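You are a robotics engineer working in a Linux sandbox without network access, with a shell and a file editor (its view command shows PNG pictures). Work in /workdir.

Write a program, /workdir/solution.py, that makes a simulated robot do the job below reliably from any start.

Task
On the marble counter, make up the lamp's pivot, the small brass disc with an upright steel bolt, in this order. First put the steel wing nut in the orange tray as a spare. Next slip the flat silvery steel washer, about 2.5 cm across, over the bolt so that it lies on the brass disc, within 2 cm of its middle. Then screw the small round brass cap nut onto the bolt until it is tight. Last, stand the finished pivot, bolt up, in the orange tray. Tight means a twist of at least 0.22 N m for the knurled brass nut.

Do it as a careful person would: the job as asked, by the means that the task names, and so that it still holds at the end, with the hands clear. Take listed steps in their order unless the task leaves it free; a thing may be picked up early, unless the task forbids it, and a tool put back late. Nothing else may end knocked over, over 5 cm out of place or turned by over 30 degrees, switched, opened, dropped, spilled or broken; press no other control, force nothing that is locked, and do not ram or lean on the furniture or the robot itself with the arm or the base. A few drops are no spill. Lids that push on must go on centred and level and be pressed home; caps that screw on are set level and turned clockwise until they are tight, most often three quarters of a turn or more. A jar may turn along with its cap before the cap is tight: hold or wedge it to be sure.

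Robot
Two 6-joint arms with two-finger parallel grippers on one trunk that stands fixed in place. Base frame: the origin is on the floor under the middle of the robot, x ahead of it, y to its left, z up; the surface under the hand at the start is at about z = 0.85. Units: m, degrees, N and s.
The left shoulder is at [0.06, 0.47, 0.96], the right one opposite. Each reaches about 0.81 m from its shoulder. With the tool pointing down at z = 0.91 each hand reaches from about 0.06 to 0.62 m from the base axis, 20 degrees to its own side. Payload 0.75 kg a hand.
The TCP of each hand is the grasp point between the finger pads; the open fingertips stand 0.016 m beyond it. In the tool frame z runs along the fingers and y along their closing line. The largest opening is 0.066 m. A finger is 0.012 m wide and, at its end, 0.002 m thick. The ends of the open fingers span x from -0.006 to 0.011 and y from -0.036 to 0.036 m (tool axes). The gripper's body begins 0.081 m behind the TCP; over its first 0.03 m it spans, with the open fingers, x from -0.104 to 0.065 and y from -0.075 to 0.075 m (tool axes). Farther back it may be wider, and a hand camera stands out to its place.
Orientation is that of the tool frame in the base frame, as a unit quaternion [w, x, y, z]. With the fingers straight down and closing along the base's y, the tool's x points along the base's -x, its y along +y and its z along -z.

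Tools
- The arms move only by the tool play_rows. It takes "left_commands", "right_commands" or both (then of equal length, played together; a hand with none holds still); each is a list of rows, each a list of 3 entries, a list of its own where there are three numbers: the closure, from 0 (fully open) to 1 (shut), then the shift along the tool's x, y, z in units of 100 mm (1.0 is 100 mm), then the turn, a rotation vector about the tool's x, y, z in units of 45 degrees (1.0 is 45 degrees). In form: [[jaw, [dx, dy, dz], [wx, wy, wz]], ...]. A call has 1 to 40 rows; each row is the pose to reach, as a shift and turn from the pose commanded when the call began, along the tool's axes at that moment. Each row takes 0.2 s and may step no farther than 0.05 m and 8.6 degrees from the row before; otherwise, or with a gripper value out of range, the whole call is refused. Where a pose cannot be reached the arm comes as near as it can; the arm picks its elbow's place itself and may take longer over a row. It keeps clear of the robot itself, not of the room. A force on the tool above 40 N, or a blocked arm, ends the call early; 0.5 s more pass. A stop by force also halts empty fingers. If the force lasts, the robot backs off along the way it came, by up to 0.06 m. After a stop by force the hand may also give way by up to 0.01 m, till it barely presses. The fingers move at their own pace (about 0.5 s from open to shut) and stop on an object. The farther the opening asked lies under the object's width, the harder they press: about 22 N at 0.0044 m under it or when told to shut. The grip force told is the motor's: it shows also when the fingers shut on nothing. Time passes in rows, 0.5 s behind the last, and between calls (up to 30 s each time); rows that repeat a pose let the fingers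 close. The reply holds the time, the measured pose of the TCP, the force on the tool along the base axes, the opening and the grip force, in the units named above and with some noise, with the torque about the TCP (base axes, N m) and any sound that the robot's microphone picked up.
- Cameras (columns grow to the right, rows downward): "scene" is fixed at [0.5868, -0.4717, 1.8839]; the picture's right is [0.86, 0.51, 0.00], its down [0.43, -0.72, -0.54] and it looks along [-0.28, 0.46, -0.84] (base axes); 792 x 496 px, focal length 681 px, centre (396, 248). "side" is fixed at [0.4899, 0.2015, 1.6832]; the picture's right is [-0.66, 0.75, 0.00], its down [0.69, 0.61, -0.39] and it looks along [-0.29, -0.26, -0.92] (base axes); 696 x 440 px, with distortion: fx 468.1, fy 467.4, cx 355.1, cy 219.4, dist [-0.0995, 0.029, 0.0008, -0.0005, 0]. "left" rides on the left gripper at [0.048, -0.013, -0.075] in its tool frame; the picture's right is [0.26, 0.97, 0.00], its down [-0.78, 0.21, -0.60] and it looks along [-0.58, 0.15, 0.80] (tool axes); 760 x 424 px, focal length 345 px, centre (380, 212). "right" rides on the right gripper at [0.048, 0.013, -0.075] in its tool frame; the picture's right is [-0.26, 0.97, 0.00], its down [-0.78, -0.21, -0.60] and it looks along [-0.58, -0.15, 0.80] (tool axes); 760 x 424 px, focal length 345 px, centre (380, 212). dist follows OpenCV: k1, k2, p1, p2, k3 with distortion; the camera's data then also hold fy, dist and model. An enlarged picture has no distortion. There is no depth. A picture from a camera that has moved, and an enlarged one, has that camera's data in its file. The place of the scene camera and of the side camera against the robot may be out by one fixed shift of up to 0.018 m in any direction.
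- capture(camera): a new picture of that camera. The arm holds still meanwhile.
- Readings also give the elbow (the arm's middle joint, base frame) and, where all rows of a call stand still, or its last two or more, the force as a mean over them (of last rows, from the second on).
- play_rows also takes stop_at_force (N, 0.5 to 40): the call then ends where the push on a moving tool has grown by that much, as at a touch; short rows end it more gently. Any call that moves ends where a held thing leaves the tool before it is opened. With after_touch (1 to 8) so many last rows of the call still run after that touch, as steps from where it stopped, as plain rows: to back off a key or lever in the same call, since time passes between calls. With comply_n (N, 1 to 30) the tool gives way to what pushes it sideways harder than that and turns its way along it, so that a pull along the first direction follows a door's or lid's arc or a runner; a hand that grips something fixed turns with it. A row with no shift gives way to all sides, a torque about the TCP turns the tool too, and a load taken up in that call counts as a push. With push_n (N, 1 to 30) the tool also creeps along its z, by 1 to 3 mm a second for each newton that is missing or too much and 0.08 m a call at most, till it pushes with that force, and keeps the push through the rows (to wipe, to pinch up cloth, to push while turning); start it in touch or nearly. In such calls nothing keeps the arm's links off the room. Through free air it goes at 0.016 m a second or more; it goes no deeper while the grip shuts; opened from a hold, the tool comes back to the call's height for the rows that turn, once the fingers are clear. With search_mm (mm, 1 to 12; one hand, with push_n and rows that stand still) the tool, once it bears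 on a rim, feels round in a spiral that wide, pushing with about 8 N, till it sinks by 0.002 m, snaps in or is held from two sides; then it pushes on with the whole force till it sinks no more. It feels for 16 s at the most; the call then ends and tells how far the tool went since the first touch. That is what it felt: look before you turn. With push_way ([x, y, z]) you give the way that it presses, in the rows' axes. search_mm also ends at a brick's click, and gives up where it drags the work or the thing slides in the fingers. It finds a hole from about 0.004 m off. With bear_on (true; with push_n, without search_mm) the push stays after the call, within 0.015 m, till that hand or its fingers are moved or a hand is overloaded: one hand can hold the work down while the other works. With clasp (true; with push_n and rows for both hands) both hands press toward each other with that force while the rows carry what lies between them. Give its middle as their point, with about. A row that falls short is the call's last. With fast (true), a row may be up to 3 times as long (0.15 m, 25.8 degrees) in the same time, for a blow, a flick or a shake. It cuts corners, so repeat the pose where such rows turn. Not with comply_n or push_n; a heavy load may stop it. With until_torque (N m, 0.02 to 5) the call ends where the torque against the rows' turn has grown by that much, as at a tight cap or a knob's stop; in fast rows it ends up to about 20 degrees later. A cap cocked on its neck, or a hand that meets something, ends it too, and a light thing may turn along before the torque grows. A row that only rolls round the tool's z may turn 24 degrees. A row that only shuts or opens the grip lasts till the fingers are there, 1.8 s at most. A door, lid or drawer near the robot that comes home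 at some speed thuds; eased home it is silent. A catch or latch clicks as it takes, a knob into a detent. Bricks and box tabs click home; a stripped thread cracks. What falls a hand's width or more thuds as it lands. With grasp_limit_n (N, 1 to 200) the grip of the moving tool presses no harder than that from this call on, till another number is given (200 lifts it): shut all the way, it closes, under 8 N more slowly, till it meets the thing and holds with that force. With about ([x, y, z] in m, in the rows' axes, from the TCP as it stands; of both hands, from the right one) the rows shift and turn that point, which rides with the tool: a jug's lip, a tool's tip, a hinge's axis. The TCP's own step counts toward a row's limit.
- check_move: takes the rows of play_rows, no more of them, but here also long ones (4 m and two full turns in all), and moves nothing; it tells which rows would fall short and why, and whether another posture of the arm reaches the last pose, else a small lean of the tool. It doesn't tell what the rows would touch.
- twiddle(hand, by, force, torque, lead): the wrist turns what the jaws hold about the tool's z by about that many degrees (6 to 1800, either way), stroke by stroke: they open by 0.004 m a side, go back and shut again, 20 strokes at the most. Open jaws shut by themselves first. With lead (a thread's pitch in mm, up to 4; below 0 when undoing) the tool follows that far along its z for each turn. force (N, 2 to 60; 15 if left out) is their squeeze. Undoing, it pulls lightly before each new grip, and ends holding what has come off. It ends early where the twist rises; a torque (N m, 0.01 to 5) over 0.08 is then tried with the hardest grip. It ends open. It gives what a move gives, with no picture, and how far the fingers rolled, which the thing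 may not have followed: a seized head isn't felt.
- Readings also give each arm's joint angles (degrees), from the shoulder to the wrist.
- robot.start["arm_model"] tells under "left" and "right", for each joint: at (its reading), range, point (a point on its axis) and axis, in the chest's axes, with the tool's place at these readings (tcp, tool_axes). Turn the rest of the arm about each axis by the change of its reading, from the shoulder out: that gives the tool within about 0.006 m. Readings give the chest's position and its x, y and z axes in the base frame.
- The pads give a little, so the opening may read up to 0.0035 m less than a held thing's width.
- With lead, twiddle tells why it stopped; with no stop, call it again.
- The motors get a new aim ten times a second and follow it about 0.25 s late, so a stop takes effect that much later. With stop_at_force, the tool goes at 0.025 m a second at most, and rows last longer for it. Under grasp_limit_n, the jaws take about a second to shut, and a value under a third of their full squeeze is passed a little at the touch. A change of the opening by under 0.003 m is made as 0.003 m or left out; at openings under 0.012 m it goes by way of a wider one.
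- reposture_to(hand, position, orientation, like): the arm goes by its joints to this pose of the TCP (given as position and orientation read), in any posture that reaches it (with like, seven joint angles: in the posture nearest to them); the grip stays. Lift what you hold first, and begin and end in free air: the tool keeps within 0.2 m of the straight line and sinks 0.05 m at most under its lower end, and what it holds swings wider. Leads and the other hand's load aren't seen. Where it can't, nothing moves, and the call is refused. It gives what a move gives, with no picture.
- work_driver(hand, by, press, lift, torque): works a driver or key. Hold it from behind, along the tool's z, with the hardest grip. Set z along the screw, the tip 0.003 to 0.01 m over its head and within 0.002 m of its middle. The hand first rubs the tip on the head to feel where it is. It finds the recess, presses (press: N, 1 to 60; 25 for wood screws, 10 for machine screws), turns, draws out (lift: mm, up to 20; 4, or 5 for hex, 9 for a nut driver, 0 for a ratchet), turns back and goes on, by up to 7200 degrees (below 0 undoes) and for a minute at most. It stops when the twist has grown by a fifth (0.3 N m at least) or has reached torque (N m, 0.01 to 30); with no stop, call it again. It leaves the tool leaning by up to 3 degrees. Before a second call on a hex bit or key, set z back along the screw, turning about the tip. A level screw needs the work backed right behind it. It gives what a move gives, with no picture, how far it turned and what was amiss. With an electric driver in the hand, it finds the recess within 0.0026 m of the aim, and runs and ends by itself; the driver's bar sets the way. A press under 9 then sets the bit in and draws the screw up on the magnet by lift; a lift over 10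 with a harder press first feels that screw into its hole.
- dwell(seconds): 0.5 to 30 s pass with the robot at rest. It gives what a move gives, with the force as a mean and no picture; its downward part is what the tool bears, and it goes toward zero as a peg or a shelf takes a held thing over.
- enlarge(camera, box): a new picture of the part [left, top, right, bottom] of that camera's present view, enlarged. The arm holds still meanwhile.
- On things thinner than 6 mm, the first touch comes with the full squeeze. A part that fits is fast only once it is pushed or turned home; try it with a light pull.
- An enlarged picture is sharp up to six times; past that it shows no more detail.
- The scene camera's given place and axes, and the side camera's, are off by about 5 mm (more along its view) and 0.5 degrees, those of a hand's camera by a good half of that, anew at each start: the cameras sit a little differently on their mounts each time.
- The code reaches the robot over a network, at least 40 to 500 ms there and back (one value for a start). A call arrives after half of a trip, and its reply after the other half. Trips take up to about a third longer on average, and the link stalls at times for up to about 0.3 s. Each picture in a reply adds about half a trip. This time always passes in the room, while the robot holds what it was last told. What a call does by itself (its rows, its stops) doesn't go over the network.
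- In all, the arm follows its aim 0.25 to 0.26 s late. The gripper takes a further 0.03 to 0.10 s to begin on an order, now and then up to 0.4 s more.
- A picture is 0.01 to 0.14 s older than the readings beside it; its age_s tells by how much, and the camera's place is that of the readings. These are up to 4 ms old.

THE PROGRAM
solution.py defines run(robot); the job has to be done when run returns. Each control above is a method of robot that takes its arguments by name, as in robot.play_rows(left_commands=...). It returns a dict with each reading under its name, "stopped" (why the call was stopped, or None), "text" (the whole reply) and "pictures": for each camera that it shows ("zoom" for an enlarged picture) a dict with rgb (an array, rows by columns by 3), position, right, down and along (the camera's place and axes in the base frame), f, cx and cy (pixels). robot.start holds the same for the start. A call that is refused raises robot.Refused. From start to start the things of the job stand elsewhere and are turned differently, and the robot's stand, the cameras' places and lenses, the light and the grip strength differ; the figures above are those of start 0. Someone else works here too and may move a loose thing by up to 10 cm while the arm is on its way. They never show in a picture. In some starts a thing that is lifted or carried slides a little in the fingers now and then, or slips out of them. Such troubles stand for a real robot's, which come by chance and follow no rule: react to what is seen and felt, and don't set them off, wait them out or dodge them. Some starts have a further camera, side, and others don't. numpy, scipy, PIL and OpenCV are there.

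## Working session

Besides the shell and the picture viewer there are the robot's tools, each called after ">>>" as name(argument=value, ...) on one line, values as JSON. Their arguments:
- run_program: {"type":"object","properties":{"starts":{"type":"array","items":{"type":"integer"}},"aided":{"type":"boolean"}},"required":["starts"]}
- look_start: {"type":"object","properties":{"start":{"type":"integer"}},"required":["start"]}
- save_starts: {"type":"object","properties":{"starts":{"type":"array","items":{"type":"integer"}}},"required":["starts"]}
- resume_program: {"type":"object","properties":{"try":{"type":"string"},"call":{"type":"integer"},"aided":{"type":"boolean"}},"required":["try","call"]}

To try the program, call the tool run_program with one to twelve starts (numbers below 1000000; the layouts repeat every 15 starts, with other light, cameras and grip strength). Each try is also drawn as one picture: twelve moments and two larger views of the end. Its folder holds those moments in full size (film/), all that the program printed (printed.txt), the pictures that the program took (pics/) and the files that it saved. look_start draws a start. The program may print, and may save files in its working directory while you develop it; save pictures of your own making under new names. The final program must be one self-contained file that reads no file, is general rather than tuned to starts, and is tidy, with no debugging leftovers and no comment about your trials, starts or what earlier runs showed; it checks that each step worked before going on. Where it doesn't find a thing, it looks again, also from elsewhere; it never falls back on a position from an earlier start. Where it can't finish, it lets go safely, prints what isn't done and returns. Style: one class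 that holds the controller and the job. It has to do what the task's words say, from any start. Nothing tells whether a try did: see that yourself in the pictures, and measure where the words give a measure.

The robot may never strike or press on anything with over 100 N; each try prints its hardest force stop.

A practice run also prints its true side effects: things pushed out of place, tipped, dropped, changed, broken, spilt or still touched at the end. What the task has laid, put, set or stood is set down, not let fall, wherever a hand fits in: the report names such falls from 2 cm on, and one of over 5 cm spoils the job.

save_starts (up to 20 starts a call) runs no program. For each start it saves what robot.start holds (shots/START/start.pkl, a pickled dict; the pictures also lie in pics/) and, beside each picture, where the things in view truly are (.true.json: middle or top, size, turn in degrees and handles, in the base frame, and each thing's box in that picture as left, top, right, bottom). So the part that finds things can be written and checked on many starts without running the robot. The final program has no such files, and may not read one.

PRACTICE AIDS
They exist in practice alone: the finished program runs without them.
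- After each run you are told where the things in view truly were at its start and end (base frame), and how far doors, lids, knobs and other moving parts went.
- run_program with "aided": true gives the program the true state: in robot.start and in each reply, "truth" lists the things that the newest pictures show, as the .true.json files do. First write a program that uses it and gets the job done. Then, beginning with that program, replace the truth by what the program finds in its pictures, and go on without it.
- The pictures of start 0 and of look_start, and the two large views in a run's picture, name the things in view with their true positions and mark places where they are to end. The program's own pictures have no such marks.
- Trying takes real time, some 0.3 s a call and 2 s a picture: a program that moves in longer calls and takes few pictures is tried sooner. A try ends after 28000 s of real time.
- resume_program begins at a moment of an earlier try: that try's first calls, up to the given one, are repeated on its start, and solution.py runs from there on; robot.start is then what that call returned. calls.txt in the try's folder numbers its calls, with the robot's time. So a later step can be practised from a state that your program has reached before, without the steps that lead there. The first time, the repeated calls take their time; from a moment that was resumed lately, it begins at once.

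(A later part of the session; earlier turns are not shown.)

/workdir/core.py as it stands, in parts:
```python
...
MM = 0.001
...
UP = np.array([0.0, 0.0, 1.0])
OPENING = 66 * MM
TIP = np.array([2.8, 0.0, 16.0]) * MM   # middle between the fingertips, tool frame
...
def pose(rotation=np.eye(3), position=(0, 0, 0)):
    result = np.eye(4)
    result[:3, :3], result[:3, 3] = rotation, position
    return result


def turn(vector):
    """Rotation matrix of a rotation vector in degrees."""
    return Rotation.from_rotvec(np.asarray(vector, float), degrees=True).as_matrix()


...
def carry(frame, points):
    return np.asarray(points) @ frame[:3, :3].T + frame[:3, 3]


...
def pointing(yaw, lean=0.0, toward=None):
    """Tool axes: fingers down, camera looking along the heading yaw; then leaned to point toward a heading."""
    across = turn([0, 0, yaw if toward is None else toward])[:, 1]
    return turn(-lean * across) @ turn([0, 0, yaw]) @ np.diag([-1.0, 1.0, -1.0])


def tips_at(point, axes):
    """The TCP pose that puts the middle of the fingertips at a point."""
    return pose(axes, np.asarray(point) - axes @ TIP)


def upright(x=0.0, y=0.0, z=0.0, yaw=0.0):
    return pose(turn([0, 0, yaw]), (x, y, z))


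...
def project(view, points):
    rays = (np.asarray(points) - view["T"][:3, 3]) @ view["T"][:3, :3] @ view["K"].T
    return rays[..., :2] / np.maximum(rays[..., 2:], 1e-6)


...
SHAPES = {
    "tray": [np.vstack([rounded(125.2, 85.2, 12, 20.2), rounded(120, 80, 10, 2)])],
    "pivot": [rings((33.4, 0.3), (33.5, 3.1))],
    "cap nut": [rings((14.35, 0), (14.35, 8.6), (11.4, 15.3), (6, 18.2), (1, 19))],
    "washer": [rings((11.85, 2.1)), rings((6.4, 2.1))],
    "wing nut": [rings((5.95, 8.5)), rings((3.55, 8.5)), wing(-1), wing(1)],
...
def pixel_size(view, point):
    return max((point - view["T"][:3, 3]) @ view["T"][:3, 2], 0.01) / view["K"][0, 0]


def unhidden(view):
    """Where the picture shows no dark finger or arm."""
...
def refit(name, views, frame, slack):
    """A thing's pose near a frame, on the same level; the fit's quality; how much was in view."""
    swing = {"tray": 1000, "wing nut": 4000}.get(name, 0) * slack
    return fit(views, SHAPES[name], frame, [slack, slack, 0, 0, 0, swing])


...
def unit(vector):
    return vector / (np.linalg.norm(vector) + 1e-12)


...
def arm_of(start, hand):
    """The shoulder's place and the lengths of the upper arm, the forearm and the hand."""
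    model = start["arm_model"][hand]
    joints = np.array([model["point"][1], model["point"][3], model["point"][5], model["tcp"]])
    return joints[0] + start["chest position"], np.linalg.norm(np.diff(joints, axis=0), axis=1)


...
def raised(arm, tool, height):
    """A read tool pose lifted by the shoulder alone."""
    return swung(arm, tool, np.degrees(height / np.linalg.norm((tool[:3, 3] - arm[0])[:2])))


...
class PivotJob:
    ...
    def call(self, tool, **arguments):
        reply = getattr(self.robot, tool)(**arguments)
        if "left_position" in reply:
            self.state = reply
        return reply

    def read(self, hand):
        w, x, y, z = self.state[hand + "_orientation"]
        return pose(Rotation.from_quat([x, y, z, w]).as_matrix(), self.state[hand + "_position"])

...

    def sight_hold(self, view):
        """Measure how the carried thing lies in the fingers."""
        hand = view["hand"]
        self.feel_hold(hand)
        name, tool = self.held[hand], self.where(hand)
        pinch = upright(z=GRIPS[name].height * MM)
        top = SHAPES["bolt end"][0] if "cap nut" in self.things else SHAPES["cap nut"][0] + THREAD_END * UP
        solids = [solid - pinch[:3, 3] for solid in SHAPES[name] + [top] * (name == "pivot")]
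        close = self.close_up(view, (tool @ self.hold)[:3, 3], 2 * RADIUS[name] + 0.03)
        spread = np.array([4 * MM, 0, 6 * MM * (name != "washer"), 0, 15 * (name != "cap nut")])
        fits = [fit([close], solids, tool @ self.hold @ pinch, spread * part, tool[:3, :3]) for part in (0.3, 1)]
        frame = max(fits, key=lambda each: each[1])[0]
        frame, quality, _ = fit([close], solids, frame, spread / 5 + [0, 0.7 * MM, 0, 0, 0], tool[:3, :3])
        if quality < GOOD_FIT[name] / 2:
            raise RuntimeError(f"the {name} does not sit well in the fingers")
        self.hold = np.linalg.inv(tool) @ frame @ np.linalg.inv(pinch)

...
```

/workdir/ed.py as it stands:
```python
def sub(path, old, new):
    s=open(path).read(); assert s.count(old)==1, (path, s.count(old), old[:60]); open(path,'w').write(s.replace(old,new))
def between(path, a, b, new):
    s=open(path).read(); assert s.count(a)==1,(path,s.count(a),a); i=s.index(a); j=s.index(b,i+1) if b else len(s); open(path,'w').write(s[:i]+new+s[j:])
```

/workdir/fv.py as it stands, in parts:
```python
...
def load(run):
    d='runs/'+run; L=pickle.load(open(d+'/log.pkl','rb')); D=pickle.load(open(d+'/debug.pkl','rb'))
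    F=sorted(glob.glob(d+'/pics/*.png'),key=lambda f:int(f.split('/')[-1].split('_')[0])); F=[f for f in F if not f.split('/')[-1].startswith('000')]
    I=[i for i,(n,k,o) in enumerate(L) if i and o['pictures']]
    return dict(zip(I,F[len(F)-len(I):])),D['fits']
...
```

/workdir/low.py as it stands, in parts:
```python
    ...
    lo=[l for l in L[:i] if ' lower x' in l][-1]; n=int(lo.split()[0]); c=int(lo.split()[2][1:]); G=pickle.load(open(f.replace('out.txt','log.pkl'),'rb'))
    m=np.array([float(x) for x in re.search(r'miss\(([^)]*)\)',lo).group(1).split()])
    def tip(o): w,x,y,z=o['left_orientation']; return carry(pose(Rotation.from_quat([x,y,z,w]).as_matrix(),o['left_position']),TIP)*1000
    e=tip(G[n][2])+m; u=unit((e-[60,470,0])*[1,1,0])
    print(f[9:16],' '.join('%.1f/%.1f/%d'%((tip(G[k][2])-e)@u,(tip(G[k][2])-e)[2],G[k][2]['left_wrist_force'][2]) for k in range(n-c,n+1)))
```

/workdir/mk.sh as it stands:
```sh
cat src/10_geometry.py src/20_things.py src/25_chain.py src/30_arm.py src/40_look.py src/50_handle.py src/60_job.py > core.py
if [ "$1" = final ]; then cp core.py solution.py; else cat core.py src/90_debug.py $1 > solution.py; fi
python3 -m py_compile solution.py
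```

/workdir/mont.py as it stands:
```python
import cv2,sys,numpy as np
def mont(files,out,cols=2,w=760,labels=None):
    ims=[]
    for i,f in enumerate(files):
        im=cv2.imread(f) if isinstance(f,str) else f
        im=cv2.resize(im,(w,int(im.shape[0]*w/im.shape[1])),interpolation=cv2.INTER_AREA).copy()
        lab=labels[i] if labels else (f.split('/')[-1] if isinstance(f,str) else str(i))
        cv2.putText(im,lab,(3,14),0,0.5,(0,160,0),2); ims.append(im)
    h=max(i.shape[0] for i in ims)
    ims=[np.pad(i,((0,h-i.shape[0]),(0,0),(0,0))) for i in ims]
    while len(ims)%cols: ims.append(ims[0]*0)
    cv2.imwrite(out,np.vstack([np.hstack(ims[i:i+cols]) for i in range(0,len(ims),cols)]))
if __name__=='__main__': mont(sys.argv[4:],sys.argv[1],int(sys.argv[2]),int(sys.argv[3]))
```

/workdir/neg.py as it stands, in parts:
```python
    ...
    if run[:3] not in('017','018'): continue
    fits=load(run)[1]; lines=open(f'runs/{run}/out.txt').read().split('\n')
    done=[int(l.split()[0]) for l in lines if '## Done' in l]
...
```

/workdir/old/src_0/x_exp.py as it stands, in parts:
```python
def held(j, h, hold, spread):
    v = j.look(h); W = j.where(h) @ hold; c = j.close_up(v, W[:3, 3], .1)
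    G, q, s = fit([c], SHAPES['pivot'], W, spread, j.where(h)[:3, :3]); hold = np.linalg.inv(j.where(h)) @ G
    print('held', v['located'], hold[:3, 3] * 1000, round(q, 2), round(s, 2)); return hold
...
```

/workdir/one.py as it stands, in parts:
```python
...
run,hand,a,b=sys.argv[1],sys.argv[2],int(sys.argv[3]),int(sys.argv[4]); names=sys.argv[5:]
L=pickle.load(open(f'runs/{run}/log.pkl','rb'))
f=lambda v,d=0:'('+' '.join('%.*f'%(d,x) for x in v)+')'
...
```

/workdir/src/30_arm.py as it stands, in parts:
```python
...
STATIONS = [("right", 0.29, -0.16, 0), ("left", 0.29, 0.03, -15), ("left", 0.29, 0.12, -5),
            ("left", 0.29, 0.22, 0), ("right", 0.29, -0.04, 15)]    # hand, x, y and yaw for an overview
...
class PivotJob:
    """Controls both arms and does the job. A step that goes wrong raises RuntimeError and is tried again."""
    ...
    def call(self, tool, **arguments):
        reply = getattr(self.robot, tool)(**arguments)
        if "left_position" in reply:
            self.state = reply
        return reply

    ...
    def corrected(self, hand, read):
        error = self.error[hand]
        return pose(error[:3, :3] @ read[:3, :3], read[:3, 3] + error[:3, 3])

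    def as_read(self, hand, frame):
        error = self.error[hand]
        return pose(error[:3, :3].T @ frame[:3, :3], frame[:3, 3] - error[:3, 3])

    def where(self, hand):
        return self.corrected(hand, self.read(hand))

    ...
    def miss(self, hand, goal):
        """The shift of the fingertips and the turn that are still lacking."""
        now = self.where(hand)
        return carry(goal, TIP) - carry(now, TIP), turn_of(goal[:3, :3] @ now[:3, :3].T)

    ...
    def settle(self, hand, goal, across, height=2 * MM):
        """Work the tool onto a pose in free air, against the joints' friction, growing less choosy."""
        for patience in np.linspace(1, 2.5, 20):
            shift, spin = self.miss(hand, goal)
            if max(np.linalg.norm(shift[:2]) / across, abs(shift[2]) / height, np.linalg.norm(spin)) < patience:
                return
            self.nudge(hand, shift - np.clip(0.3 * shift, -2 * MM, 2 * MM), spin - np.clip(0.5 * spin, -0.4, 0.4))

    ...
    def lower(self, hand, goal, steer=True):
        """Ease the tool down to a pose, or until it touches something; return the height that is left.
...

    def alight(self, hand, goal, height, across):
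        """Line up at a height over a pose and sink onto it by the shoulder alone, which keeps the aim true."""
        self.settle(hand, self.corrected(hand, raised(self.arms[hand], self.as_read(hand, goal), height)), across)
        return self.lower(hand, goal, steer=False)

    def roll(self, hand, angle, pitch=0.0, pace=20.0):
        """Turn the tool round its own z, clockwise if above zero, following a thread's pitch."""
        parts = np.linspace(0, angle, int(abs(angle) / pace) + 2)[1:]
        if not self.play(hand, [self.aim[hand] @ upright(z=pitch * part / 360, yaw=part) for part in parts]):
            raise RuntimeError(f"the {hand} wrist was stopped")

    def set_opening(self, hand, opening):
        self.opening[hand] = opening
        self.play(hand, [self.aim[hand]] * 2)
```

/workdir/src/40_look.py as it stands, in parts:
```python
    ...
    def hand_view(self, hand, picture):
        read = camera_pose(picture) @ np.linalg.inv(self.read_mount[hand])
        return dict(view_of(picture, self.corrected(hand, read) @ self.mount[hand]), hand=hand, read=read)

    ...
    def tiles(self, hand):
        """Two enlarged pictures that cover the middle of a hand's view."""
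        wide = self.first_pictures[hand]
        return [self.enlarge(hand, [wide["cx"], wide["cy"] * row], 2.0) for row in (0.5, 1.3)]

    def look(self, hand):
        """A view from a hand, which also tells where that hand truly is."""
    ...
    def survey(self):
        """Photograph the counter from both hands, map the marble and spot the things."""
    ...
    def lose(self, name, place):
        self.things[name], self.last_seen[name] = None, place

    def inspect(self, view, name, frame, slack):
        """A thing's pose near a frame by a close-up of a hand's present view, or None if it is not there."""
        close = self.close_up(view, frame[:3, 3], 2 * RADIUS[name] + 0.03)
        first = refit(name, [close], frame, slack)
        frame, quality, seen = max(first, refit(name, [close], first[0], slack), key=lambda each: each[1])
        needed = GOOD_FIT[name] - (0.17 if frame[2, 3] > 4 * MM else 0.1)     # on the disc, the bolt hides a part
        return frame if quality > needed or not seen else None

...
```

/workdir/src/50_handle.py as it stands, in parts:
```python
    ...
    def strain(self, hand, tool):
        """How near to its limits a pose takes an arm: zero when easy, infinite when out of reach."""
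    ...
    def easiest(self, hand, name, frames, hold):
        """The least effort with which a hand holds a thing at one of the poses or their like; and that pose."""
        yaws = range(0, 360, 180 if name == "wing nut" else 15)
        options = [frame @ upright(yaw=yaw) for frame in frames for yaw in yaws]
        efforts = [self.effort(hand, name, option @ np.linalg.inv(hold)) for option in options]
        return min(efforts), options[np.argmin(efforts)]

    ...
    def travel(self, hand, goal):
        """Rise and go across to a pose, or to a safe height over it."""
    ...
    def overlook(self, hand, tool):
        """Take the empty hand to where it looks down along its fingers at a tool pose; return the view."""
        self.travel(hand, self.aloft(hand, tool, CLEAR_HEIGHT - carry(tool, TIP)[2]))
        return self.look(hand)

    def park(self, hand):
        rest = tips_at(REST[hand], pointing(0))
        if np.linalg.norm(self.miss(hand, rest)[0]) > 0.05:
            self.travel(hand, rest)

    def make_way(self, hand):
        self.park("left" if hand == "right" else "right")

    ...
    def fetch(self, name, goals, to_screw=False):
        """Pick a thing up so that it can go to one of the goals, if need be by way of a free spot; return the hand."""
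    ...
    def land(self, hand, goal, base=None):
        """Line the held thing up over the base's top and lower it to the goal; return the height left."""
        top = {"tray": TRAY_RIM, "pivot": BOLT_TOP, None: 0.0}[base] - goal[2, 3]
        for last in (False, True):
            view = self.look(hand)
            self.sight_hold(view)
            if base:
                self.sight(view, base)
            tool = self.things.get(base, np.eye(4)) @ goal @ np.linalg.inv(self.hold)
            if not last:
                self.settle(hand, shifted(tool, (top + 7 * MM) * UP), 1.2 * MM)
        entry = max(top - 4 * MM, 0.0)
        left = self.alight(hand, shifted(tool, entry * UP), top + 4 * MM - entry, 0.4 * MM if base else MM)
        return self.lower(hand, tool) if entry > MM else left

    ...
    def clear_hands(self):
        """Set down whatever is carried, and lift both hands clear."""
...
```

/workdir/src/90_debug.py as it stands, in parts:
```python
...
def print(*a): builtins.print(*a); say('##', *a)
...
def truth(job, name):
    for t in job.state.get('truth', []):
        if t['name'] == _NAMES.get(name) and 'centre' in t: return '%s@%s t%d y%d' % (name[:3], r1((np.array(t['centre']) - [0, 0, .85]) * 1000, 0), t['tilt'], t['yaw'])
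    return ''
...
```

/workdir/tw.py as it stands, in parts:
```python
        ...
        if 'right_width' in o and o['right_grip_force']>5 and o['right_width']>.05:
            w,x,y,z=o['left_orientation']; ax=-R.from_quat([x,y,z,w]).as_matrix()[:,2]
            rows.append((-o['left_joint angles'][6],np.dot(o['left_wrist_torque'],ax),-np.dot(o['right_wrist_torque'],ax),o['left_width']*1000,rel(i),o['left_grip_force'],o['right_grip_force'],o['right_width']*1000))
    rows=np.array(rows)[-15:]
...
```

View /workdir/v/a.jpg

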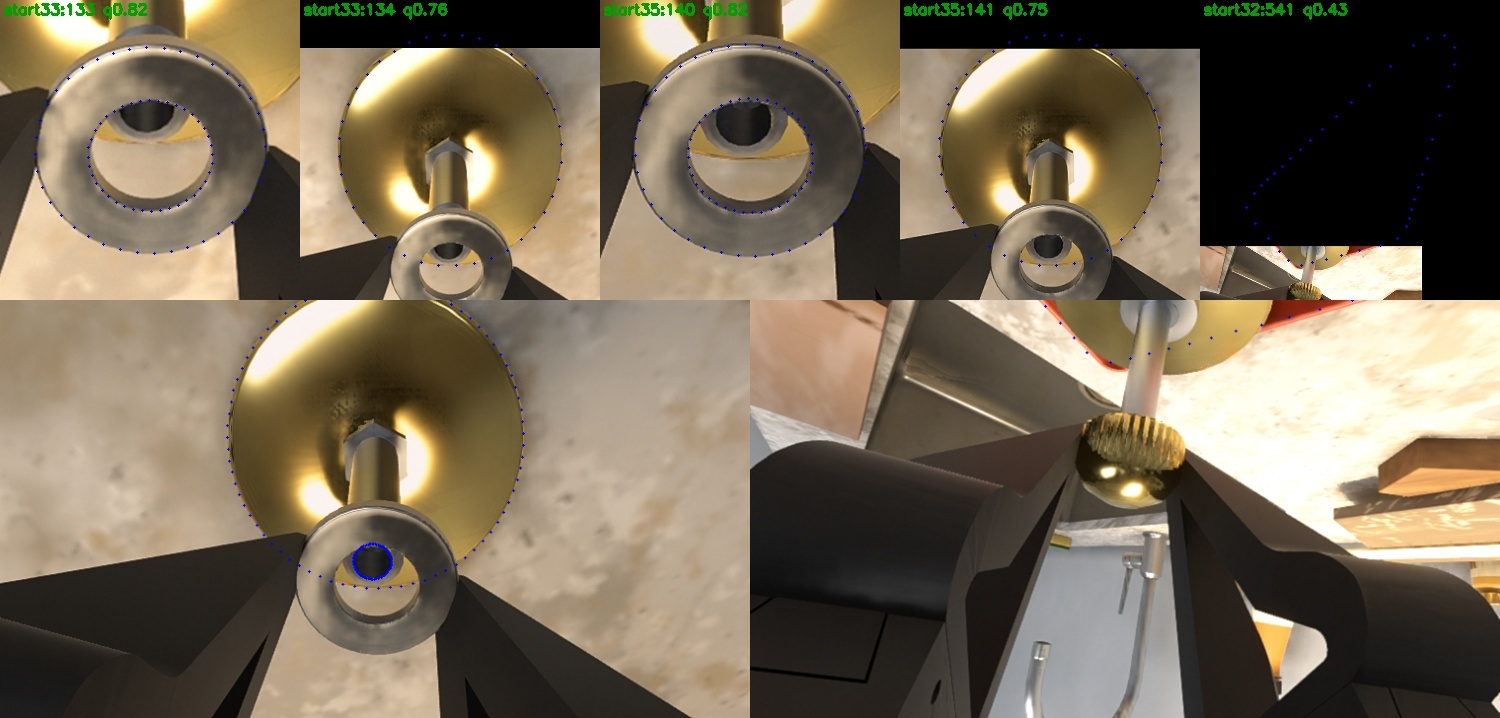

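```bash
cd /workdir && cat > des.py <<'E'
import pickle,sys,re
from core import *
for run in sys.argv[1:]:
    run=run.replace('runs/',''); L=pickle.load(open(f'runs/{run}/log.pkl','rb')); lines=open(f'runs/{run}/out.txt').read().split('\n')
    arm=arm_of(L[0][2],'left')
    for key in ('> put left pivot','> start_nut'):
        k=[i for i,l in enumerate(lines) if key in l]
        if not k: continue
        k=[i for i in range(k[0],len(lines)) if 'sight_hold' in lines[i]][1]
        s=next(l for l in lines[k:] if 'settle x' in l); e=next(l for l in lines[k:] if 'lower x' in l)
        a,b=int(s.split()[0]),int(e.split()[0]); m=np.array(re.search(r'miss\(([^)]*)\)',s).group(1).split(),float)
        def tool(i):
            o=L[i][2]; w,x,y,z=o['left_orientation']; return pose(Rotation.from_quat([x,y,z,w]).as_matrix(),o['left_position'])
        T0=tool(a); p0=carry(T0,TIP); rad=unit((p0-arm[0])*[1,1,0]); side=np.cross(UP,rad); j0=np.array(L[a][2]['left_joint angles'])
        out=[]
        for i in range(a,min(b,a+7)+1):
            p=carry(tool(i),TIP); ideal=carry(raised(arm,T0,p[2]-p0[2]),TIP); d=(p-ideal)/MM-m
            out.append('%4.1f:%4.1f'%((p[2]-p0[2])/MM,d@rad))
        dj=np.array(L[i][2]['left_joint angles'])-j0
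        print(run[9:],key[2:5],s.split()[2],'Fr%3.0f'%(np.array(L[a][2]['left_wrist_force'])@rad),' '.join(out),'side %.1f'%(d@side),'dj',dj[[1,3,5]].round(1))
E
python3 des.py runs/021_*
```

```text
30 put x7 Fr -0  0.0:-0.2 -0.1:-0.7 -0.2:-0.2 -5.3:-0.6 side -0.6 dj [ 0.5  0.  -0.1]
30 sta x2 Fr 24  0.0:-0.1 -1.9:-0.3 -4.4:-0.0 -5.4:-0.4 side 1.0 dj [ 0.3  0.6 -0.6]
31 put x2 Fr 22  0.0:-0.4 -1.4:-0.2 -2.4:-0.2 -5.3:-0.7 -6.8:-0.9 -11.4:-1.4 side -1.0 dj [ 1.1  0.4 -0.2]
31 sta x3 Fr  8  0.0: 0.4 -0.5: 1.1 -1.4: 1.3 -2.7: 1.0 -2.7: 1.1 -2.8: 1.2 -3.0: 1.5 -2.9: 1.6 side 0.5 dj [ 0.4 -0.1 -0.1]
32 put x8 Fr -8  0.0: 0.0  0.2: 1.1 -2.5: 1.0 -2.7: 1.0 -3.6: 1.0 -8.8: 0.3 -9.2: 0.4 -9.6: 0.7 side -0.4 dj [ 1.   0.1 -0.3]
32 sta x14 Fr  6  0.0: 0.6 -0.1:-0.5 -1.0:-0.5 -4.0:-0.4 -6.7:-0.2 -8.4:-0.3 -8.4:-0.1 -10.2: 0.3 side -0.1 dj [1.1 0.  0.1]
33 put x10 Fr -1  0.0:-0.3  0.7: 0.1 -0.3: 0.4 -3.0: 0.3 -3.3: 0.3 -3.9: 0.3 -4.2: 0.8 -4.3: 0.9 side 0.0 dj [ 1.  -0.7  0.5]
33 sta x1 Fr  4  0.0:-0.2 -2.0:-0.3 -6.0:-0.7 -7.1:-0.7 -7.2:-0.6 -7.3:-0.6 -7.6:-0.7 -7.2: 0.1 side 0.4 dj [ 0.7  0.4 -0.6]
35 put x4 Fr-18  0.0:-0.2 -0.3: 0.2 -2.9: 0.5 -4.5: 0.6 -4.7: 0.9 -5.7: 1.3 -6.8: 1.7 -9.0: 1.1 side 0.2 dj [ 1.2 -0.2 -0.1]
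35 sta x1 Fr  3  0.0: 0.1 -2.9: 0.3 -5.8: 0.4 -8.9:-0.1 side 0.2 dj [ 0.9  0.3 -0.4]
37 put x12 Fr  2  0.0: 0.6  0.2: 0.7 -1.5: 0.6 -2.3: 1.0 -6.2: 0.8 -6.3: 0.9 -6.6: 1.0 -7.7: 1.4 side 0.0 dj [ 1.   0.  -0.3]
37 sta x5 Fr  8  0.0:-0.4 -1.1:-0.5 -1.3:-0.5 -3.4:-0.9 -5.5:-0.3 -7.5:-0.5 side 0.5 dj [ 0.9  0.3 -0.3]
38 put x5 Fr 14  0.0:-0.3  0.1:-0.8 -0.4:-0.7 -1.4:-0.6 -3.8:-0.5 -8.6:-1.4 side -0.6 dj [ 1.1 -0.1  0.4]
38 sta x2 Fr  7  0.0:-0.2 -2.9:-1.3 -3.2:-1.4 -5.8:-2.0 side -0.6 dj [ 0.3  0.7 -0.4]
40 put x9 Fr  7  0.0: 0.4 -2.6:-0.9 -6.2:-1.0 -6.2:-0.8 -8.8:-1.2 -10.0:-0.6 -10.8:-0.8 side -0.5 dj [1.  0.3 0.1]
40 sta x1 Fr 31  0.0:-0.1 -2.3: 0.0 -8.6:-0.6 -8.7:-0.5 -8.8:-0.6 -8.9:-0.9 -8.9:-0.8 -9.0:-0.6 side -0.9 dj [ 0.3  1.1 -0.9]
```

```bash
cd /workdir && grep -H "Trouble" runs/01[3-8]*/printed.txt | sed 's/runs.//; s/.printed.txt//' | uniq -c | cut -c1-120; grep -l "left the tool" runs/*/out.txt
```

```text
     12 016_start1:Trouble: the right hand was stopped on its way.
      6 016_start10:Trouble: the wing nut is not where it was expected.
      1 016_start3:Trouble: the left wrist was stopped.
     11 016_start3:Trouble: the left hand was stopped on its way.
      1 016_start6:Trouble: the wing nut is not where it was expected.
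     11 016_start6:Trouble: the left hand was stopped on its way.
      1 017_start0:Trouble: the wing nut is not where it was expected.
      1 017_start0:Trouble: the cap nut does not sit well in the fingers.
      3 017_start0:Trouble: the pivot is not where it was expected.
      1 017_start0:Trouble: the cap nut is not tight yet.
      1 017_start0:Trouble: the pivot is not where it was expected.
      6 017_start1:Trouble: the pivot is not where it was expected.
      1 017_start10:Trouble: the cap nut does not show on the bolt.
      5 017_start10:Trouble: the pivot is not where it was expected.
      2 017_start2:Trouble: the pivot is not where it was expected.
      1 017_start2:Trouble: the pivot has slipped from the fingers.
      2 017_start2:Trouble: the pivot is not where it was expected.
      1 017_start2:Trouble: the cap nut does not show on the bolt.
      3 017_start2:Trouble: the pivot is not where it was expected.
      2 017_start3:Trouble: the pivot is not where it was expected.
      4 017_start3:Trouble: the pivot is out of reach.
      6 017_start5:Trouble: the pivot is not where it was expected.
      1 017_start6:Trouble: row 1 steps farther than a row can; nothing moved.
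      1 017_start6:Trouble: the pivot is not where it was expected.
      5 017_start6:Trouble: the pivot is out of reach.
      6 017_start8:Trouble: the pivot is not where it was expected.
      6 018_start13:Trouble: the cap nut does not show on the bolt.
      1 018_start14:Trouble: the pivot is not where it was expected.
      1 018_start17:Trouble: the pivot is not where it was expected.
      1 018_start25:Trouble: the cap nut is not tight yet.
      1 018_start4:Trouble: the pivot is not where it was expected.
      1 018_start7:Trouble: the pivot has slipped from the fingers.
      5 018_start7:Trouble: the pivot is nowhere to be seen.
      1 018_start9:Trouble: the cap nut is not tight yet.
runs/017_start2/out.txt
runs/018_start7/out.txt
runs/021_start36/out.txt
```

```bash
cd /workdir && cat > p3.py <<'E'
from ed import *
between('src/30_arm.py','    def alight','    def roll','''    def alight(self, hand, goal, height, across):
        """Line up at a height over a pose and sink onto it by the shoulder alone, anew if the tool drifts off."""
        def over(rise):
            return self.corrected(hand, raised(self.arms[hand], self.as_read(hand, goal), rise))

        for patience in np.linspace(1.4, 3, 7):
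            self.settle(hand, over(height), across)
            self.lower(hand, over(0.55 * height), steer=False)
            if np.linalg.norm(self.miss(hand, over(-self.miss(hand, goal)[0][2]))[0]) < patience * across:
                break
        return self.lower(hand, goal, steer=False)

''')
sub('src/50_handle.py','top + 4 * MM - entry','top + 6 * MM - entry')
sub('src/50_handle.py','(top + 7 * MM)','(top + 8 * MM)')
sub('src/40_look.py','''        first = refit(name, [close], frame, slack)
''','''        if self.held[view["hand"]]:
            load = carry(self.where(view["hand"]) @ self.hold, np.vstack(SHAPES[self.held[view["hand"]]]))
            cv2.fillConvexPoly(unhidden(close), cv2.convexHull(np.int32(project(close, load))), 0)
        first = refit(name, [close], frame, slack)
''')
E
python3 p3.py; cat > exp_drop.py <<'E'
def prepare(robot): return PivotJob(robot)
def experiment(j):
    j.survey(); rng=np.random.default_rng()
    def drop(name, goal, lean):
        hand=j.fetch(name, lambda s:[goal])
        g=j.easiest(hand,name,[goal],j.hold)[1]; tool=g@np.linalg.inv(j.hold); tips=carry(tool,TIP)
        across=unit(np.cross(tips-j.arms[hand][0],UP))
        for l in range(lean,-1,-5):
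            t=tips_at(tips,turn(l*across)@tool[:3,:3])
            if j.strain(hand,t)<np.inf and t[2,2]<-0.6: break
        j.travel(hand,t); j.settle(hand,t,3*MM); a=truth(j,name)
        j.held[hand]=None; j.set_opening(hand,OPENING); j.call('dwell',seconds=2); print(name,a,'->',truth(j,name))
        j.overlook(hand,j.where(hand)); j.lose(name,tips)
    for name,goal,lean in (('wing nut',j.things['tray']@upright(rng.uniform(-.04,.04),rng.choice([-1,1])*rng.uniform(.038,.05),.036,rng.uniform(0,180)),0),
                      ('washer',j.things['pivot']@upright(yaw=rng.uniform(0,360))@upright(rng.uniform(.012,.04),0,.075),0),
                      ('cap nut',upright(.33,.17,.075),35),
                      ('pivot',upright(.38,.11,.06),50)):
        try: drop(name,goal,lean)
        except RuntimeError as e: print(name,e); j.clear_hands()
    V=[]
    for hand,x,y,yaw in sorted(STATIONS):
        j.make_way(hand); j.opening[hand]=OPENING; j.travel(hand,pose(pointing(yaw,-8),(x,y,.18)))
        V.append([{k:v[k] for k in('K','T','n')} for v in [j.look(hand)]+[j.hand_view(hand,t) for t in j.tiles(hand)]])
    j.park('left'); j.park('right'); j.call('capture',camera='scene'); j.call('dwell',seconds=.5)
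    pickle.dump(dict(V=V,truth=j.state['truth'],things=j.things,last=j.last_seen),open('drop.pkl','wb'))
E
sh mk.sh exp_drop.py
```

```text
(no output)
```

>>> run_program(starts=[1,4,6,8,9,11,12,14], aided=true)

```text
start 1: the program ran to its end; ended at 233 s after 206 calls; force stops 0; side effects: pivot/cap tipped; pivot was dropped, not set down; picture: runs/022_start1/film.png
truly, at the start (base frame, m): wing nut middle [0.37, 0.029, 0.86], turned 112.0 degrees; orange sponge dish middle [0.338, -0.083, 0.861], turned -166.0 degrees; washer middle [0.283, 0.155, 0.851], turned 48.0 degrees; brass pivot disc middle [0.392, 0.106, 0.88], turned -68.0 degrees; orange sponge dish top [0.338, -0.083, 0.853], turned -166.0 degrees; knurled brass nut middle [0.33, 0.2, 0.859], turned -90.0 degrees; lamp arm middle [0.483, 0.338, 0.882], turned -172.0 degrees; lamp arm middle [0.473, 0.418, 0.882], turned -166.0 degrees; plywood offcut middle [0.303, -0.302, 0.856], turned -90.0 degrees; two-pin lamp plug middle [0.599, 0.256, 0.857], turned -90.0 degrees; brass hub cover middle [0.652, 0.362, 0.913], turned -172.0 degrees; crumpled clear wrapper middle [0.6, 0.083, 0.854]; long brown board middle [0.681, 0.25, 0.877], turned -75.0 degrees; white carrier bag middle [0.435, 0.599, 0.877]; wood block middle [0.666, 0.013, 0.861], turned -90.0 degrees
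truly, at the end (base frame, m): wing nut middle [0.313, 0.058, 0.855], turned 80.0 degrees; orange sponge dish middle [0.338, -0.083, 0.861], turned -166.0 degrees; washer middle [0.33, 0.121, 0.851], turned -127.0 degrees; brass pivot disc middle [0.423, 0.054, 0.88], turned -68.0 degrees; orange sponge dish top [0.338, -0.083, 0.853], turned -166.0 degrees; plywood offcut middle [0.303, -0.302, 0.856], turned -90.0 degrees; lamp arm middle [0.473, 0.418, 0.882], turned -166.0 degrees; lamp arm middle [0.483, 0.338, 0.882], turned -172.0 degrees; white carrier bag middle [0.435, 0.599, 0.877]; knurled brass nut middle [0.331, 0.073, 0.861], turned -100.0 degrees; two-pin lamp plug middle [0.599, 0.256, 0.857], turned -90.0 degrees; brass hub cover middle [0.652, 0.362, 0.913], turned -172.0 degrees; heat gun middle [0.422, 0.7, 0.881], turned -98.0 degrees; heat gun cord middle [0.279, 0.433, 0.585]
wing nut win@(333 -37 49) t1 y-172 -> win@(321 65 5) t114 y82
washer was@(412 115 77) t1 y43 -> was@(412 115 6) t0 y43
cap nut cap@(326 169 83) t35 y-95 -> cap@(331 73 11) t133 y-100
pivot piv@(382 102 91) t40 y-73 -> piv@(423 54 30) t0 y-68

start 4: the program ran to its end; ended at 268 s after 189 calls; force stops 0; side effects: soap tray was pushed out of place; pivot was dropped, not set down; picture: runs/022_start4/film.png
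truly, at the start (base frame, m): wing nut middle [0.291, 0.191, 0.86], turned -35.0 degrees; orange sponge dish middle [0.4, 0.016, 0.861], turned 178.0 degrees; washer middle [0.27, 0.118, 0.851], turned -120.0 degrees; brass pivot disc middle [0.39, 0.142, 0.88], turned 141.0 degrees; orange sponge dish top [0.4, 0.016, 0.853], turned 178.0 degrees; knurled brass nut middle [0.33, 0.25, 0.859], turned -90.0 degrees; plywood offcut middle [0.303, -0.252, 0.856], turned -90.0 degrees; lamp arm middle [0.483, 0.388, 0.882], turned -172.0 degrees; lamp arm middle [0.473, 0.468, 0.882], turned -166.0 degrees; two-pin lamp plug middle [0.599, 0.307, 0.857], turned -90.0 degrees; crumpled clear wrapper middle [0.6, 0.133, 0.854]; brass hub cover middle [0.652, 0.412, 0.913], turned -172.0 degrees; wood block middle [0.666, 0.063, 0.861], turned -90.0 degrees; long brown board middle [0.681, 0.3, 0.877], turned -75.0 degrees
truly, at the end (base frame, m): wing nut middle [0.325, 0.141, 0.86], turned -34.0 degrees; orange sponge dish middle [0.402, -0.044, 0.861], turned 179.0 degrees; washer middle [0.389, 0.106, 0.856], turned -117.0 degrees; brass pivot disc middle [0.381, 0.121, 0.88], turned 116.0 degrees; orange sponge dish top [0.402, -0.044, 0.853], turned 179.0 degrees; plywood offcut middle [0.303, -0.252, 0.856], turned -90.0 degrees; lamp arm middle [0.483, 0.388, 0.882], turned -172.0 degrees; lamp arm middle [0.473, 0.468, 0.882], turned -166.0 degrees; white carrier bag middle [0.435, 0.649, 0.877]; two-pin lamp plug middle [0.599, 0.307, 0.857], turned -90.0 degrees; knurled brass nut middle [0.413, 0.063, 0.859], turned -157.0 degrees; brass hub cover middle [0.652, 0.412, 0.913], turned -172.0 degrees; short batten middle [0.595, 0.585, 0.861], turned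 -75.0 degrees
wing nut the wing nut is not where it was expected
washer was@(399 127 77) t0 y-104 -> was@(399 127 6) t0 y-104
cap nut cap@(325 175 87) t35 y-96 -> cap@(388 92 9) t0 y-88
pivot piv@(386 106 98) t45 y144 -> piv@(381 121 30) t0 y116

start 6: the program ran to its end; ended at 309 s after 200 calls; force stops 0; side effects: pivot tipped; pivot/cap tipped; pivot was dropped, not set down; picture: runs/022_start6/film.png
truly, at the start (base frame, m): wing nut middle [0.3, 0.063, 0.86], turned -13.0 degrees; orange sponge dish middle [0.413, -0.071, 0.861], turned 72.0 degrees; washer middle [0.284, 0.168, 0.851], turned 144.0 degrees; brass pivot disc middle [0.369, 0.126, 0.88], turned -94.0 degrees; orange sponge dish top [0.413, -0.071, 0.853], turned 72.0 degrees; knurled brass nut middle [0.33, 0.2, 0.859], turned -90.0 degrees; lamp arm middle [0.483, 0.338, 0.882], turned -172.0 degrees; plywood offcut middle [0.303, -0.302, 0.856], turned -90.0 degrees; lamp arm middle [0.473, 0.418, 0.882], turned -166.0 degrees; crumpled clear wrapper middle [0.6, 0.083, 0.854]; two-pin lamp plug middle [0.599, 0.256, 0.857], turned -90.0 degrees; wood block middle [0.666, 0.013, 0.861], turned -90.0 degrees; brass hub cover middle [0.652, 0.362, 0.913], turned -172.0 degrees
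truly, at the end (base frame, m): wing nut middle [0.483, -0.125, 0.855], turned 6.0 degrees; orange sponge dish middle [0.409, -0.071, 0.861], turned 71.0 degrees; washer middle [0.333, 0.116, 0.851], turned 18.0 degrees; brass pivot disc middle [0.472, -0.004, 0.868], turned -172.0 degrees; orange sponge dish top [0.409, -0.071, 0.853], turned 71.0 degrees; plywood offcut middle [0.303, -0.302, 0.856], turned -90.0 degrees; knurled brass nut middle [0.352, 0.176, 0.859], turned -101.0 degrees; lamp arm middle [0.473, 0.418, 0.882], turned -166.0 degrees; lamp arm middle [0.483, 0.338, 0.882], turned -172.0 degrees; white carrier bag middle [0.435, 0.599, 0.877]; two-pin lamp plug middle [0.599, 0.256, 0.857], turned -90.0 degrees; brass hub cover middle [0.652, 0.362, 0.913], turned -172.0 degrees; heat gun middle [0.422, 0.7, 0.881], turned -98.0 degrees; heat gun cord middle [0.279, 0.433, 0.585]
wing nut win@(453 -92 44) t1 y3 -> win@(483 -125 5) t114 y6
washer was@(374 103 78) t1 y140 -> was@(371 103 6) t0 y140
cap nut cap@(320 169 89) t35 y-95 -> cap@(349 129 17) t134 y-179
pivot piv@(381 98 99) t44 y-100 -> piv@(472 -4 18) t117 y-172

start 8: the program ran to its end; ended at 306 s after 221 calls; force stops 0; side effects: pivot tipped; pivot/cap tipped; pivot/cap on the floor; pivot was dropped, not set down; picture: runs/022_start8/film.png
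truly, at the start (base frame, m): wing nut middle [0.28, -0.047, 0.86], turned -72.0 degrees; orange sponge dish middle [0.38, -0.07, 0.861], turned 0.0 degrees; washer middle [0.345, 0.008, 0.851], turned -21.0 degrees; brass pivot disc middle [0.372, 0.136, 0.88], turned 90.0 degrees; orange sponge dish top [0.38, -0.07, 0.853], turned 0.0 degrees; knurled brass nut middle [0.33, 0.2, 0.859], turned -90.0 degrees; lamp arm middle [0.483, 0.338, 0.882], turned -172.0 degrees; plywood offcut middle [0.303, -0.302, 0.856], turned -90.0 degrees; lamp arm middle [0.473, 0.418, 0.882], turned -166.0 degrees; two-pin lamp plug middle [0.599, 0.256, 0.857], turned -90.0 degrees; crumpled clear wrapper middle [0.6, 0.083, 0.854]; brass hub cover middle [0.652, 0.362, 0.913], turned -172.0 degrees; long brown board middle [0.681, 0.25, 0.877], turned -75.0 degrees; wood block middle [0.666, 0.013, 0.861], turned -90.0 degrees
truly, at the end (base frame, m): wing nut middle [0.379, -0.003, 0.86], turned -95.0 degrees; orange sponge dish middle [0.38, -0.075, 0.861], turned 0.0 degrees; washer middle [0.332, 0.115, 0.851], turned 73.0 degrees; brass pivot disc middle [0.467, -0.011, 0.868], turned -55.0 degrees; orange sponge dish top [0.38, -0.075, 0.853], turned 0.0 degrees; plywood offcut middle [0.303, -0.302, 0.856], turned -90.0 degrees; lamp arm middle [0.473, 0.418, 0.882], turned -166.0 degrees; lamp arm middle [0.483, 0.338, 0.882], turned -172.0 degrees; white carrier bag middle [0.435, 0.599, 0.877]; two-pin lamp plug middle [0.599, 0.256, 0.857], turned -90.0 degrees; brass hub cover middle [0.652, 0.362, 0.913], turned -172.0 degrees; heat gun middle [0.422, 0.7, 0.881], turned -98.0 degrees; heat gun cord middle [0.279, 0.433, 0.585]
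truly, parts that move: left cupboard door turns from 0 (shut) to 100 (open) degrees: 2.2 at the start, 2.2 to 2.2 on the way, 2.2 at the end
wing nut win@(378 -26 48) t0 y-96 -> win@(379 -3 10) t0 y-95
washer was@(344 126 78) t1 y-2 -> was@(344 127 6) t0 y-2
cap nut cap@(326 171 86) t36 y-96 -> 
pivot piv@(385 101 95) t41 y82 -> piv@(467 -11 18) t118 y-55

start 9: the program ran to its end; ended at 279 s after 216 calls; force stops 0; side effects: none; picture: runs/022_start9/film.png
truly, at the start (base frame, m): wing nut middle [0.275, -0.109, 0.86], turned 11.0 degrees; orange sponge dish middle [0.418, -0.081, 0.861], turned 96.0 degrees; washer middle [0.387, 0.215, 0.851], turned -64.0 degrees; brass pivot disc middle [0.355, 0.101, 0.88], turned -11.0 degrees; orange sponge dish top [0.418, -0.081, 0.853], turned 96.0 degrees; knurled brass nut middle [0.33, 0.2, 0.859], turned -90.0 degrees; lamp arm middle [0.483, 0.338, 0.882], turned -172.0 degrees; lamp arm middle [0.473, 0.418, 0.882], turned -166.0 degrees; plywood offcut middle [0.303, -0.302, 0.856], turned -90.0 degrees; two-pin lamp plug middle [0.599, 0.257, 0.857], turned -90.0 degrees; brass hub cover middle [0.652, 0.362, 0.913], turned -172.0 degrees; crumpled clear wrapper middle [0.6, 0.083, 0.854]; long brown board middle [0.681, 0.25, 0.877], turned -75.0 degrees; white carrier bag middle [0.435, 0.599, 0.877]; wood block middle [0.666, 0.013, 0.861], turned -90.0 degrees
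truly, at the end (base frame, m): wing nut middle [0.339, -0.073, 0.861], turned -129.0 degrees; orange sponge dish middle [0.478, -0.039, 0.861], turned 95.0 degrees; washer middle [0.403, 0.113, 0.851], turned -34.0 degrees; brass pivot disc middle [0.434, 0.065, 0.891], turned -2.0 degrees; orange sponge dish top [0.478, -0.039, 0.853], turned 95.0 degrees; plywood offcut middle [0.303, -0.302, 0.856], turned -90.0 degrees; lamp arm middle [0.473, 0.418, 0.882], turned -166.0 degrees; lamp arm middle [0.483, 0.338, 0.882], turned -172.0 degrees; white carrier bag middle [0.435, 0.599, 0.877]; knurled brass nut middle [0.424, 0.096, 0.859], turned -89.0 degrees; two-pin lamp plug middle [0.599, 0.257, 0.857], turned -90.0 degrees; brass hub cover middle [0.652, 0.362, 0.913], turned -172.0 degrees; heat gun middle [0.422, 0.7, 0.881], turned -98.0 degrees; heat gun cord middle [0.279, 0.433, 0.585]
truly, parts that move: left cupboard door turns from 0 (shut) to 100 (open) degrees: 2.2 at the start, 2.2 to 2.2 on the way, 2.2 at the end
wing nut win@(373 -46 48) t0 y51 -> win@(339 -73 11) t50 y-129
washer was@(380 87 79) t1 y-90 -> was@(380 86 6) t0 y-90
cap nut cap@(343 177 78) t36 y-97 -> cap@(424 97 9) t0 y-90
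pivot piv@(400 105 85) t40 y11 -> piv@(434 65 41) t23 y-2

start 11: the program ran to its end; ended at 277 s after 249 calls; force stops 0; side effects: pivot/cap tipped; pivot was dropped, not set down; picture: runs/022_start11/film.png
truly, at the start (base frame, m): wing nut middle [0.274, 0.145, 0.86], turned -133.0 degrees; orange sponge dish middle [0.361, -0.093, 0.861], turned 9.0 degrees; washer middle [0.315, 0.085, 0.851], turned 63.0 degrees; brass pivot disc middle [0.401, 0.062, 0.88], turned 8.0 degrees; orange sponge dish top [0.361, -0.093, 0.853], turned 9.0 degrees; knurled brass nut middle [0.33, 0.2, 0.859], turned -90.0 degrees; plywood offcut middle [0.303, -0.302, 0.856], turned -90.0 degrees; lamp arm middle [0.483, 0.338, 0.882], turned -172.0 degrees; lamp arm middle [0.473, 0.418, 0.882], turned -166.0 degrees; two-pin lamp plug middle [0.599, 0.256, 0.857], turned -90.0 degrees; crumpled clear wrapper middle [0.6, 0.083, 0.854]; brass hub cover middle [0.652, 0.362, 0.913], turned -172.0 degrees; long brown board middle [0.681, 0.25, 0.877], turned -75.0 degrees; wood block middle [0.666, 0.013, 0.861], turned -90.0 degrees
truly, at the end (base frame, m): wing nut middle [0.33, -0.077, 0.864], turned -83.0 degrees; orange sponge dish middle [0.361, -0.092, 0.861], turned 8.0 degrees; washer middle [0.35, 0.125, 0.851], turned 56.0 degrees; brass pivot disc middle [0.411, 0.065, 0.88], turned 3.0 degrees; orange sponge dish top [0.361, -0.092, 0.853], turned 8.0 degrees; plywood offcut middle [0.303, -0.302, 0.856], turned -90.0 degrees; knurled brass nut middle [0.317, 0.167, 0.864], turned -16.0 degrees; lamp arm middle [0.473, 0.418, 0.882], turned -166.0 degrees; lamp arm middle [0.483, 0.338, 0.882], turned -172.0 degrees; white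 carrier bag middle [0.435, 0.599, 0.877]; two-pin lamp plug middle [0.599, 0.256, 0.857], turned -90.0 degrees; heat gun middle [0.422, 0.7, 0.881], turned -98.0 degrees; heat gun cord middle [0.279, 0.433, 0.585]
wing nut win@(328 -61 47) t1 y-79 -> win@(330 -77 14) t0 y-83
washer was@(376 84 78) t2 y70 -> was@(384 77 6) t180 y30
cap nut cap@(324 166 84) t36 y-96 -> cap@(317 167 14) t90 y-16
pivot piv@(380 96 92) t40 y13 -> piv@(411 65 30) t0 y3

start 12: the program ran to its end; ended at 239 s after 198 calls; force stops 0; side effects: loose washer was dropped, not set down; wing nut was dropped, not set down; picture: runs/022_start12/film.png
truly, at the start (base frame, m): wing nut middle [0.335, 0.047, 0.86], turned 123.0 degrees; orange sponge dish middle [0.412, -0.104, 0.861], turned -177.0 degrees; washer middle [0.284, 0.095, 0.851], turned 66.0 degrees; brass pivot disc middle [0.36, 0.127, 0.88], turned 122.0 degrees; orange sponge dish top [0.412, -0.104, 0.853], turned -177.0 degrees; knurled brass nut middle [0.33, 0.2, 0.859], turned -90.0 degrees; lamp arm middle [0.483, 0.338, 0.882], turned -172.0 degrees; plywood offcut middle [0.303, -0.302, 0.856], turned -90.0 degrees; lamp arm middle [0.473, 0.418, 0.882], turned -166.0 degrees; two-pin lamp plug middle [0.599, 0.256, 0.857], turned -90.0 degrees; crumpled clear wrapper middle [0.6, 0.083, 0.854]; brass hub cover middle [0.652, 0.362, 0.913], turned -172.0 degrees; wood block middle [0.666, 0.013, 0.861], turned -90.0 degrees; long brown board middle [0.681, 0.25, 0.877], turned -75.0 degrees
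truly, at the end (base frame, m): wing nut middle [0.389, -0.16, 0.67], turned -164.0 degrees; orange sponge dish middle [0.412, -0.104, 0.861], turned -177.0 degrees; washer middle [0.344, 0.108, 0.851], turned 76.0 degrees; brass pivot disc middle [0.427, 0.065, 0.88], turned 119.0 degrees; orange sponge dish top [0.412, -0.104, 0.853], turned -177.0 degrees; plywood offcut middle [0.303, -0.302, 0.856], turned -90.0 degrees; lamp arm middle [0.473, 0.418, 0.882], turned -166.0 degrees; lamp arm middle [0.483, 0.338, 0.882], turned -172.0 degrees; white carrier bag middle [0.435, 0.599, 0.877]; knurled brass nut middle [0.412, 0.083, 0.864], turned -92.0 degrees; two-pin lamp plug middle [0.599, 0.256, 0.857], turned -90.0 degrees; brass hub cover middle [0.652, 0.362, 0.913], turned -172.0 degrees; heat gun middle [0.422, 0.7, 0.881], turned -98.0 degrees; heat gun cord middle [0.279, 0.433, 0.585]
wing nut win@(405 -147 38) t1 y24 -> win@(389 -160 -180) t0 y-164
washer was@(343 108 79) t1 y76 -> was@(344 108 1) t0 y76
cap nut cap@(329 169 83) t36 y-96 -> cap@(412 83 14) t0 y-92
pivot the pivot is not where it was expected

start 14: the program ran to its end; ended at 289 s after 234 calls; force stops 0; side effects: pivot/cap tipped; pivot was dropped, not set down; picture: runs/022_start14/film.png
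truly, at the start (base frame, m): wing nut middle [0.279, 0.029, 0.86], turned 155.0 degrees; orange sponge dish middle [0.378, -0.043, 0.861], turned 96.0 degrees; washer middle [0.384, 0.055, 0.851], turned -172.0 degrees; brass pivot disc middle [0.435, 0.116, 0.88], turned 62.0 degrees; orange sponge dish top [0.378, -0.043, 0.853], turned 96.0 degrees; knurled brass nut middle [0.33, 0.2, 0.859], turned -90.0 degrees; lamp arm middle [0.483, 0.338, 0.882], turned -172.0 degrees; lamp arm middle [0.473, 0.418, 0.882], turned -166.0 degrees; plywood offcut middle [0.303, -0.302, 0.856], turned -90.0 degrees; two-pin lamp plug middle [0.599, 0.257, 0.857], turned -90.0 degrees; brass hub cover middle [0.652, 0.362, 0.913], turned -172.0 degrees; white carrier bag middle [0.435, 0.599, 0.877]; long brown board middle [0.681, 0.25, 0.877], turned -75.0 degrees; crumpled clear wrapper middle [0.6, 0.083, 0.854]
truly, at the end (base frame, m): wing nut middle [0.318, -0.012, 0.861], turned -168.0 degrees; orange sponge dish middle [0.379, -0.043, 0.861], turned 96.0 degrees; washer middle [0.309, 0.146, 0.851], turned -124.0 degrees; brass pivot disc middle [0.422, 0.069, 0.88], turned 67.0 degrees; orange sponge dish top [0.379, -0.043, 0.853], turned 96.0 degrees; plywood offcut middle [0.303, -0.302, 0.856], turned -90.0 degrees; lamp arm middle [0.473, 0.418, 0.882], turned -166.0 degrees; lamp arm middle [0.483, 0.338, 0.882], turned -172.0 degrees; white carrier bag middle [0.435, 0.599, 0.877]; two-pin lamp plug middle [0.599, 0.257, 0.857], turned -90.0 degrees; heat gun middle [0.422, 0.7, 0.881], turned -98.0 degrees; heat gun cord middle [0.279, 0.433, 0.585]
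wing nut win@(332 -9 50) t0 y-174 -> win@(318 -12 11) t25 y-168
washer was@(440 89 77) t0 y-142 -> was@(440 88 6) t0 y-142
cap nut cap@(331 176 84) t35 y-96 -> cap@(587 35 14) t93 y-179
pivot piv@(391 105 93) t40 y58 -> piv@(422 69 30) t0 y67
```

```bash
cd /workdir && cat > dv.py <<'E'
from fv import *
NAMES = {'tray': 'orange sponge dish', 'pivot': 'brass pivot disc', 'cap nut': 'knurled brass nut', 'washer': 'washer', 'wing nut': 'wing nut'}
def drop(run):
    D=pickle.load(open(f'runs/{run}/drop.pkl','rb')); F=load(run)[0]
    D['V']=[[dict(v,rgb=cv2.imread(F[v['n']])[:,:,::-1].copy()) for v in st] for st in D['V']]
    D['T']={n:t for n in NAMES for t in D['truth'] if t['name']==NAMES[n] and 'centre' in t}
    return D
if __name__=='__main__':
    ims=[];labs=[]
    for s in (1,6,8,9,11,12,14):
        D=drop('022_start%d'%s)
        for n,t in D['T'].items():
            if t['tilt']<8 and not(n=='cap nut' and s==12) or n=='washer': continue
            p=np.array(t['centre'])-[0,0,.85]; c=[]
            for st in D['V']:
                for v in st:
                    u=project(v,p); r=(.05 if n=='pivot' else .028)/pixel_size(v,p)
                    if r*.5<u[0]<760-r*.5 and r*.5<u[1]<424-r*.5 and unhidden(v)[int(u[1]),int(u[0])]: c.append((r,u,v))
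            if not c: print(s,n,'unseen'); continue
            r,u,v=max(c,key=lambda e:e[0]); k=110/r
            ims.append(cv2.warpAffine(v['rgb'][:,:,::-1],np.array([[k,0,110-k*u[0]],[0,k,110-k*u[1]]]),(220,220),flags=cv2.INTER_CUBIC)); labs.append('%d %s t%d x%d'%(s,n,t['tilt'],len(c)))
    mont(ims,'v/a.jpg',6,220,labs)
E
python3 dv.py
```

```text
(no output)
```

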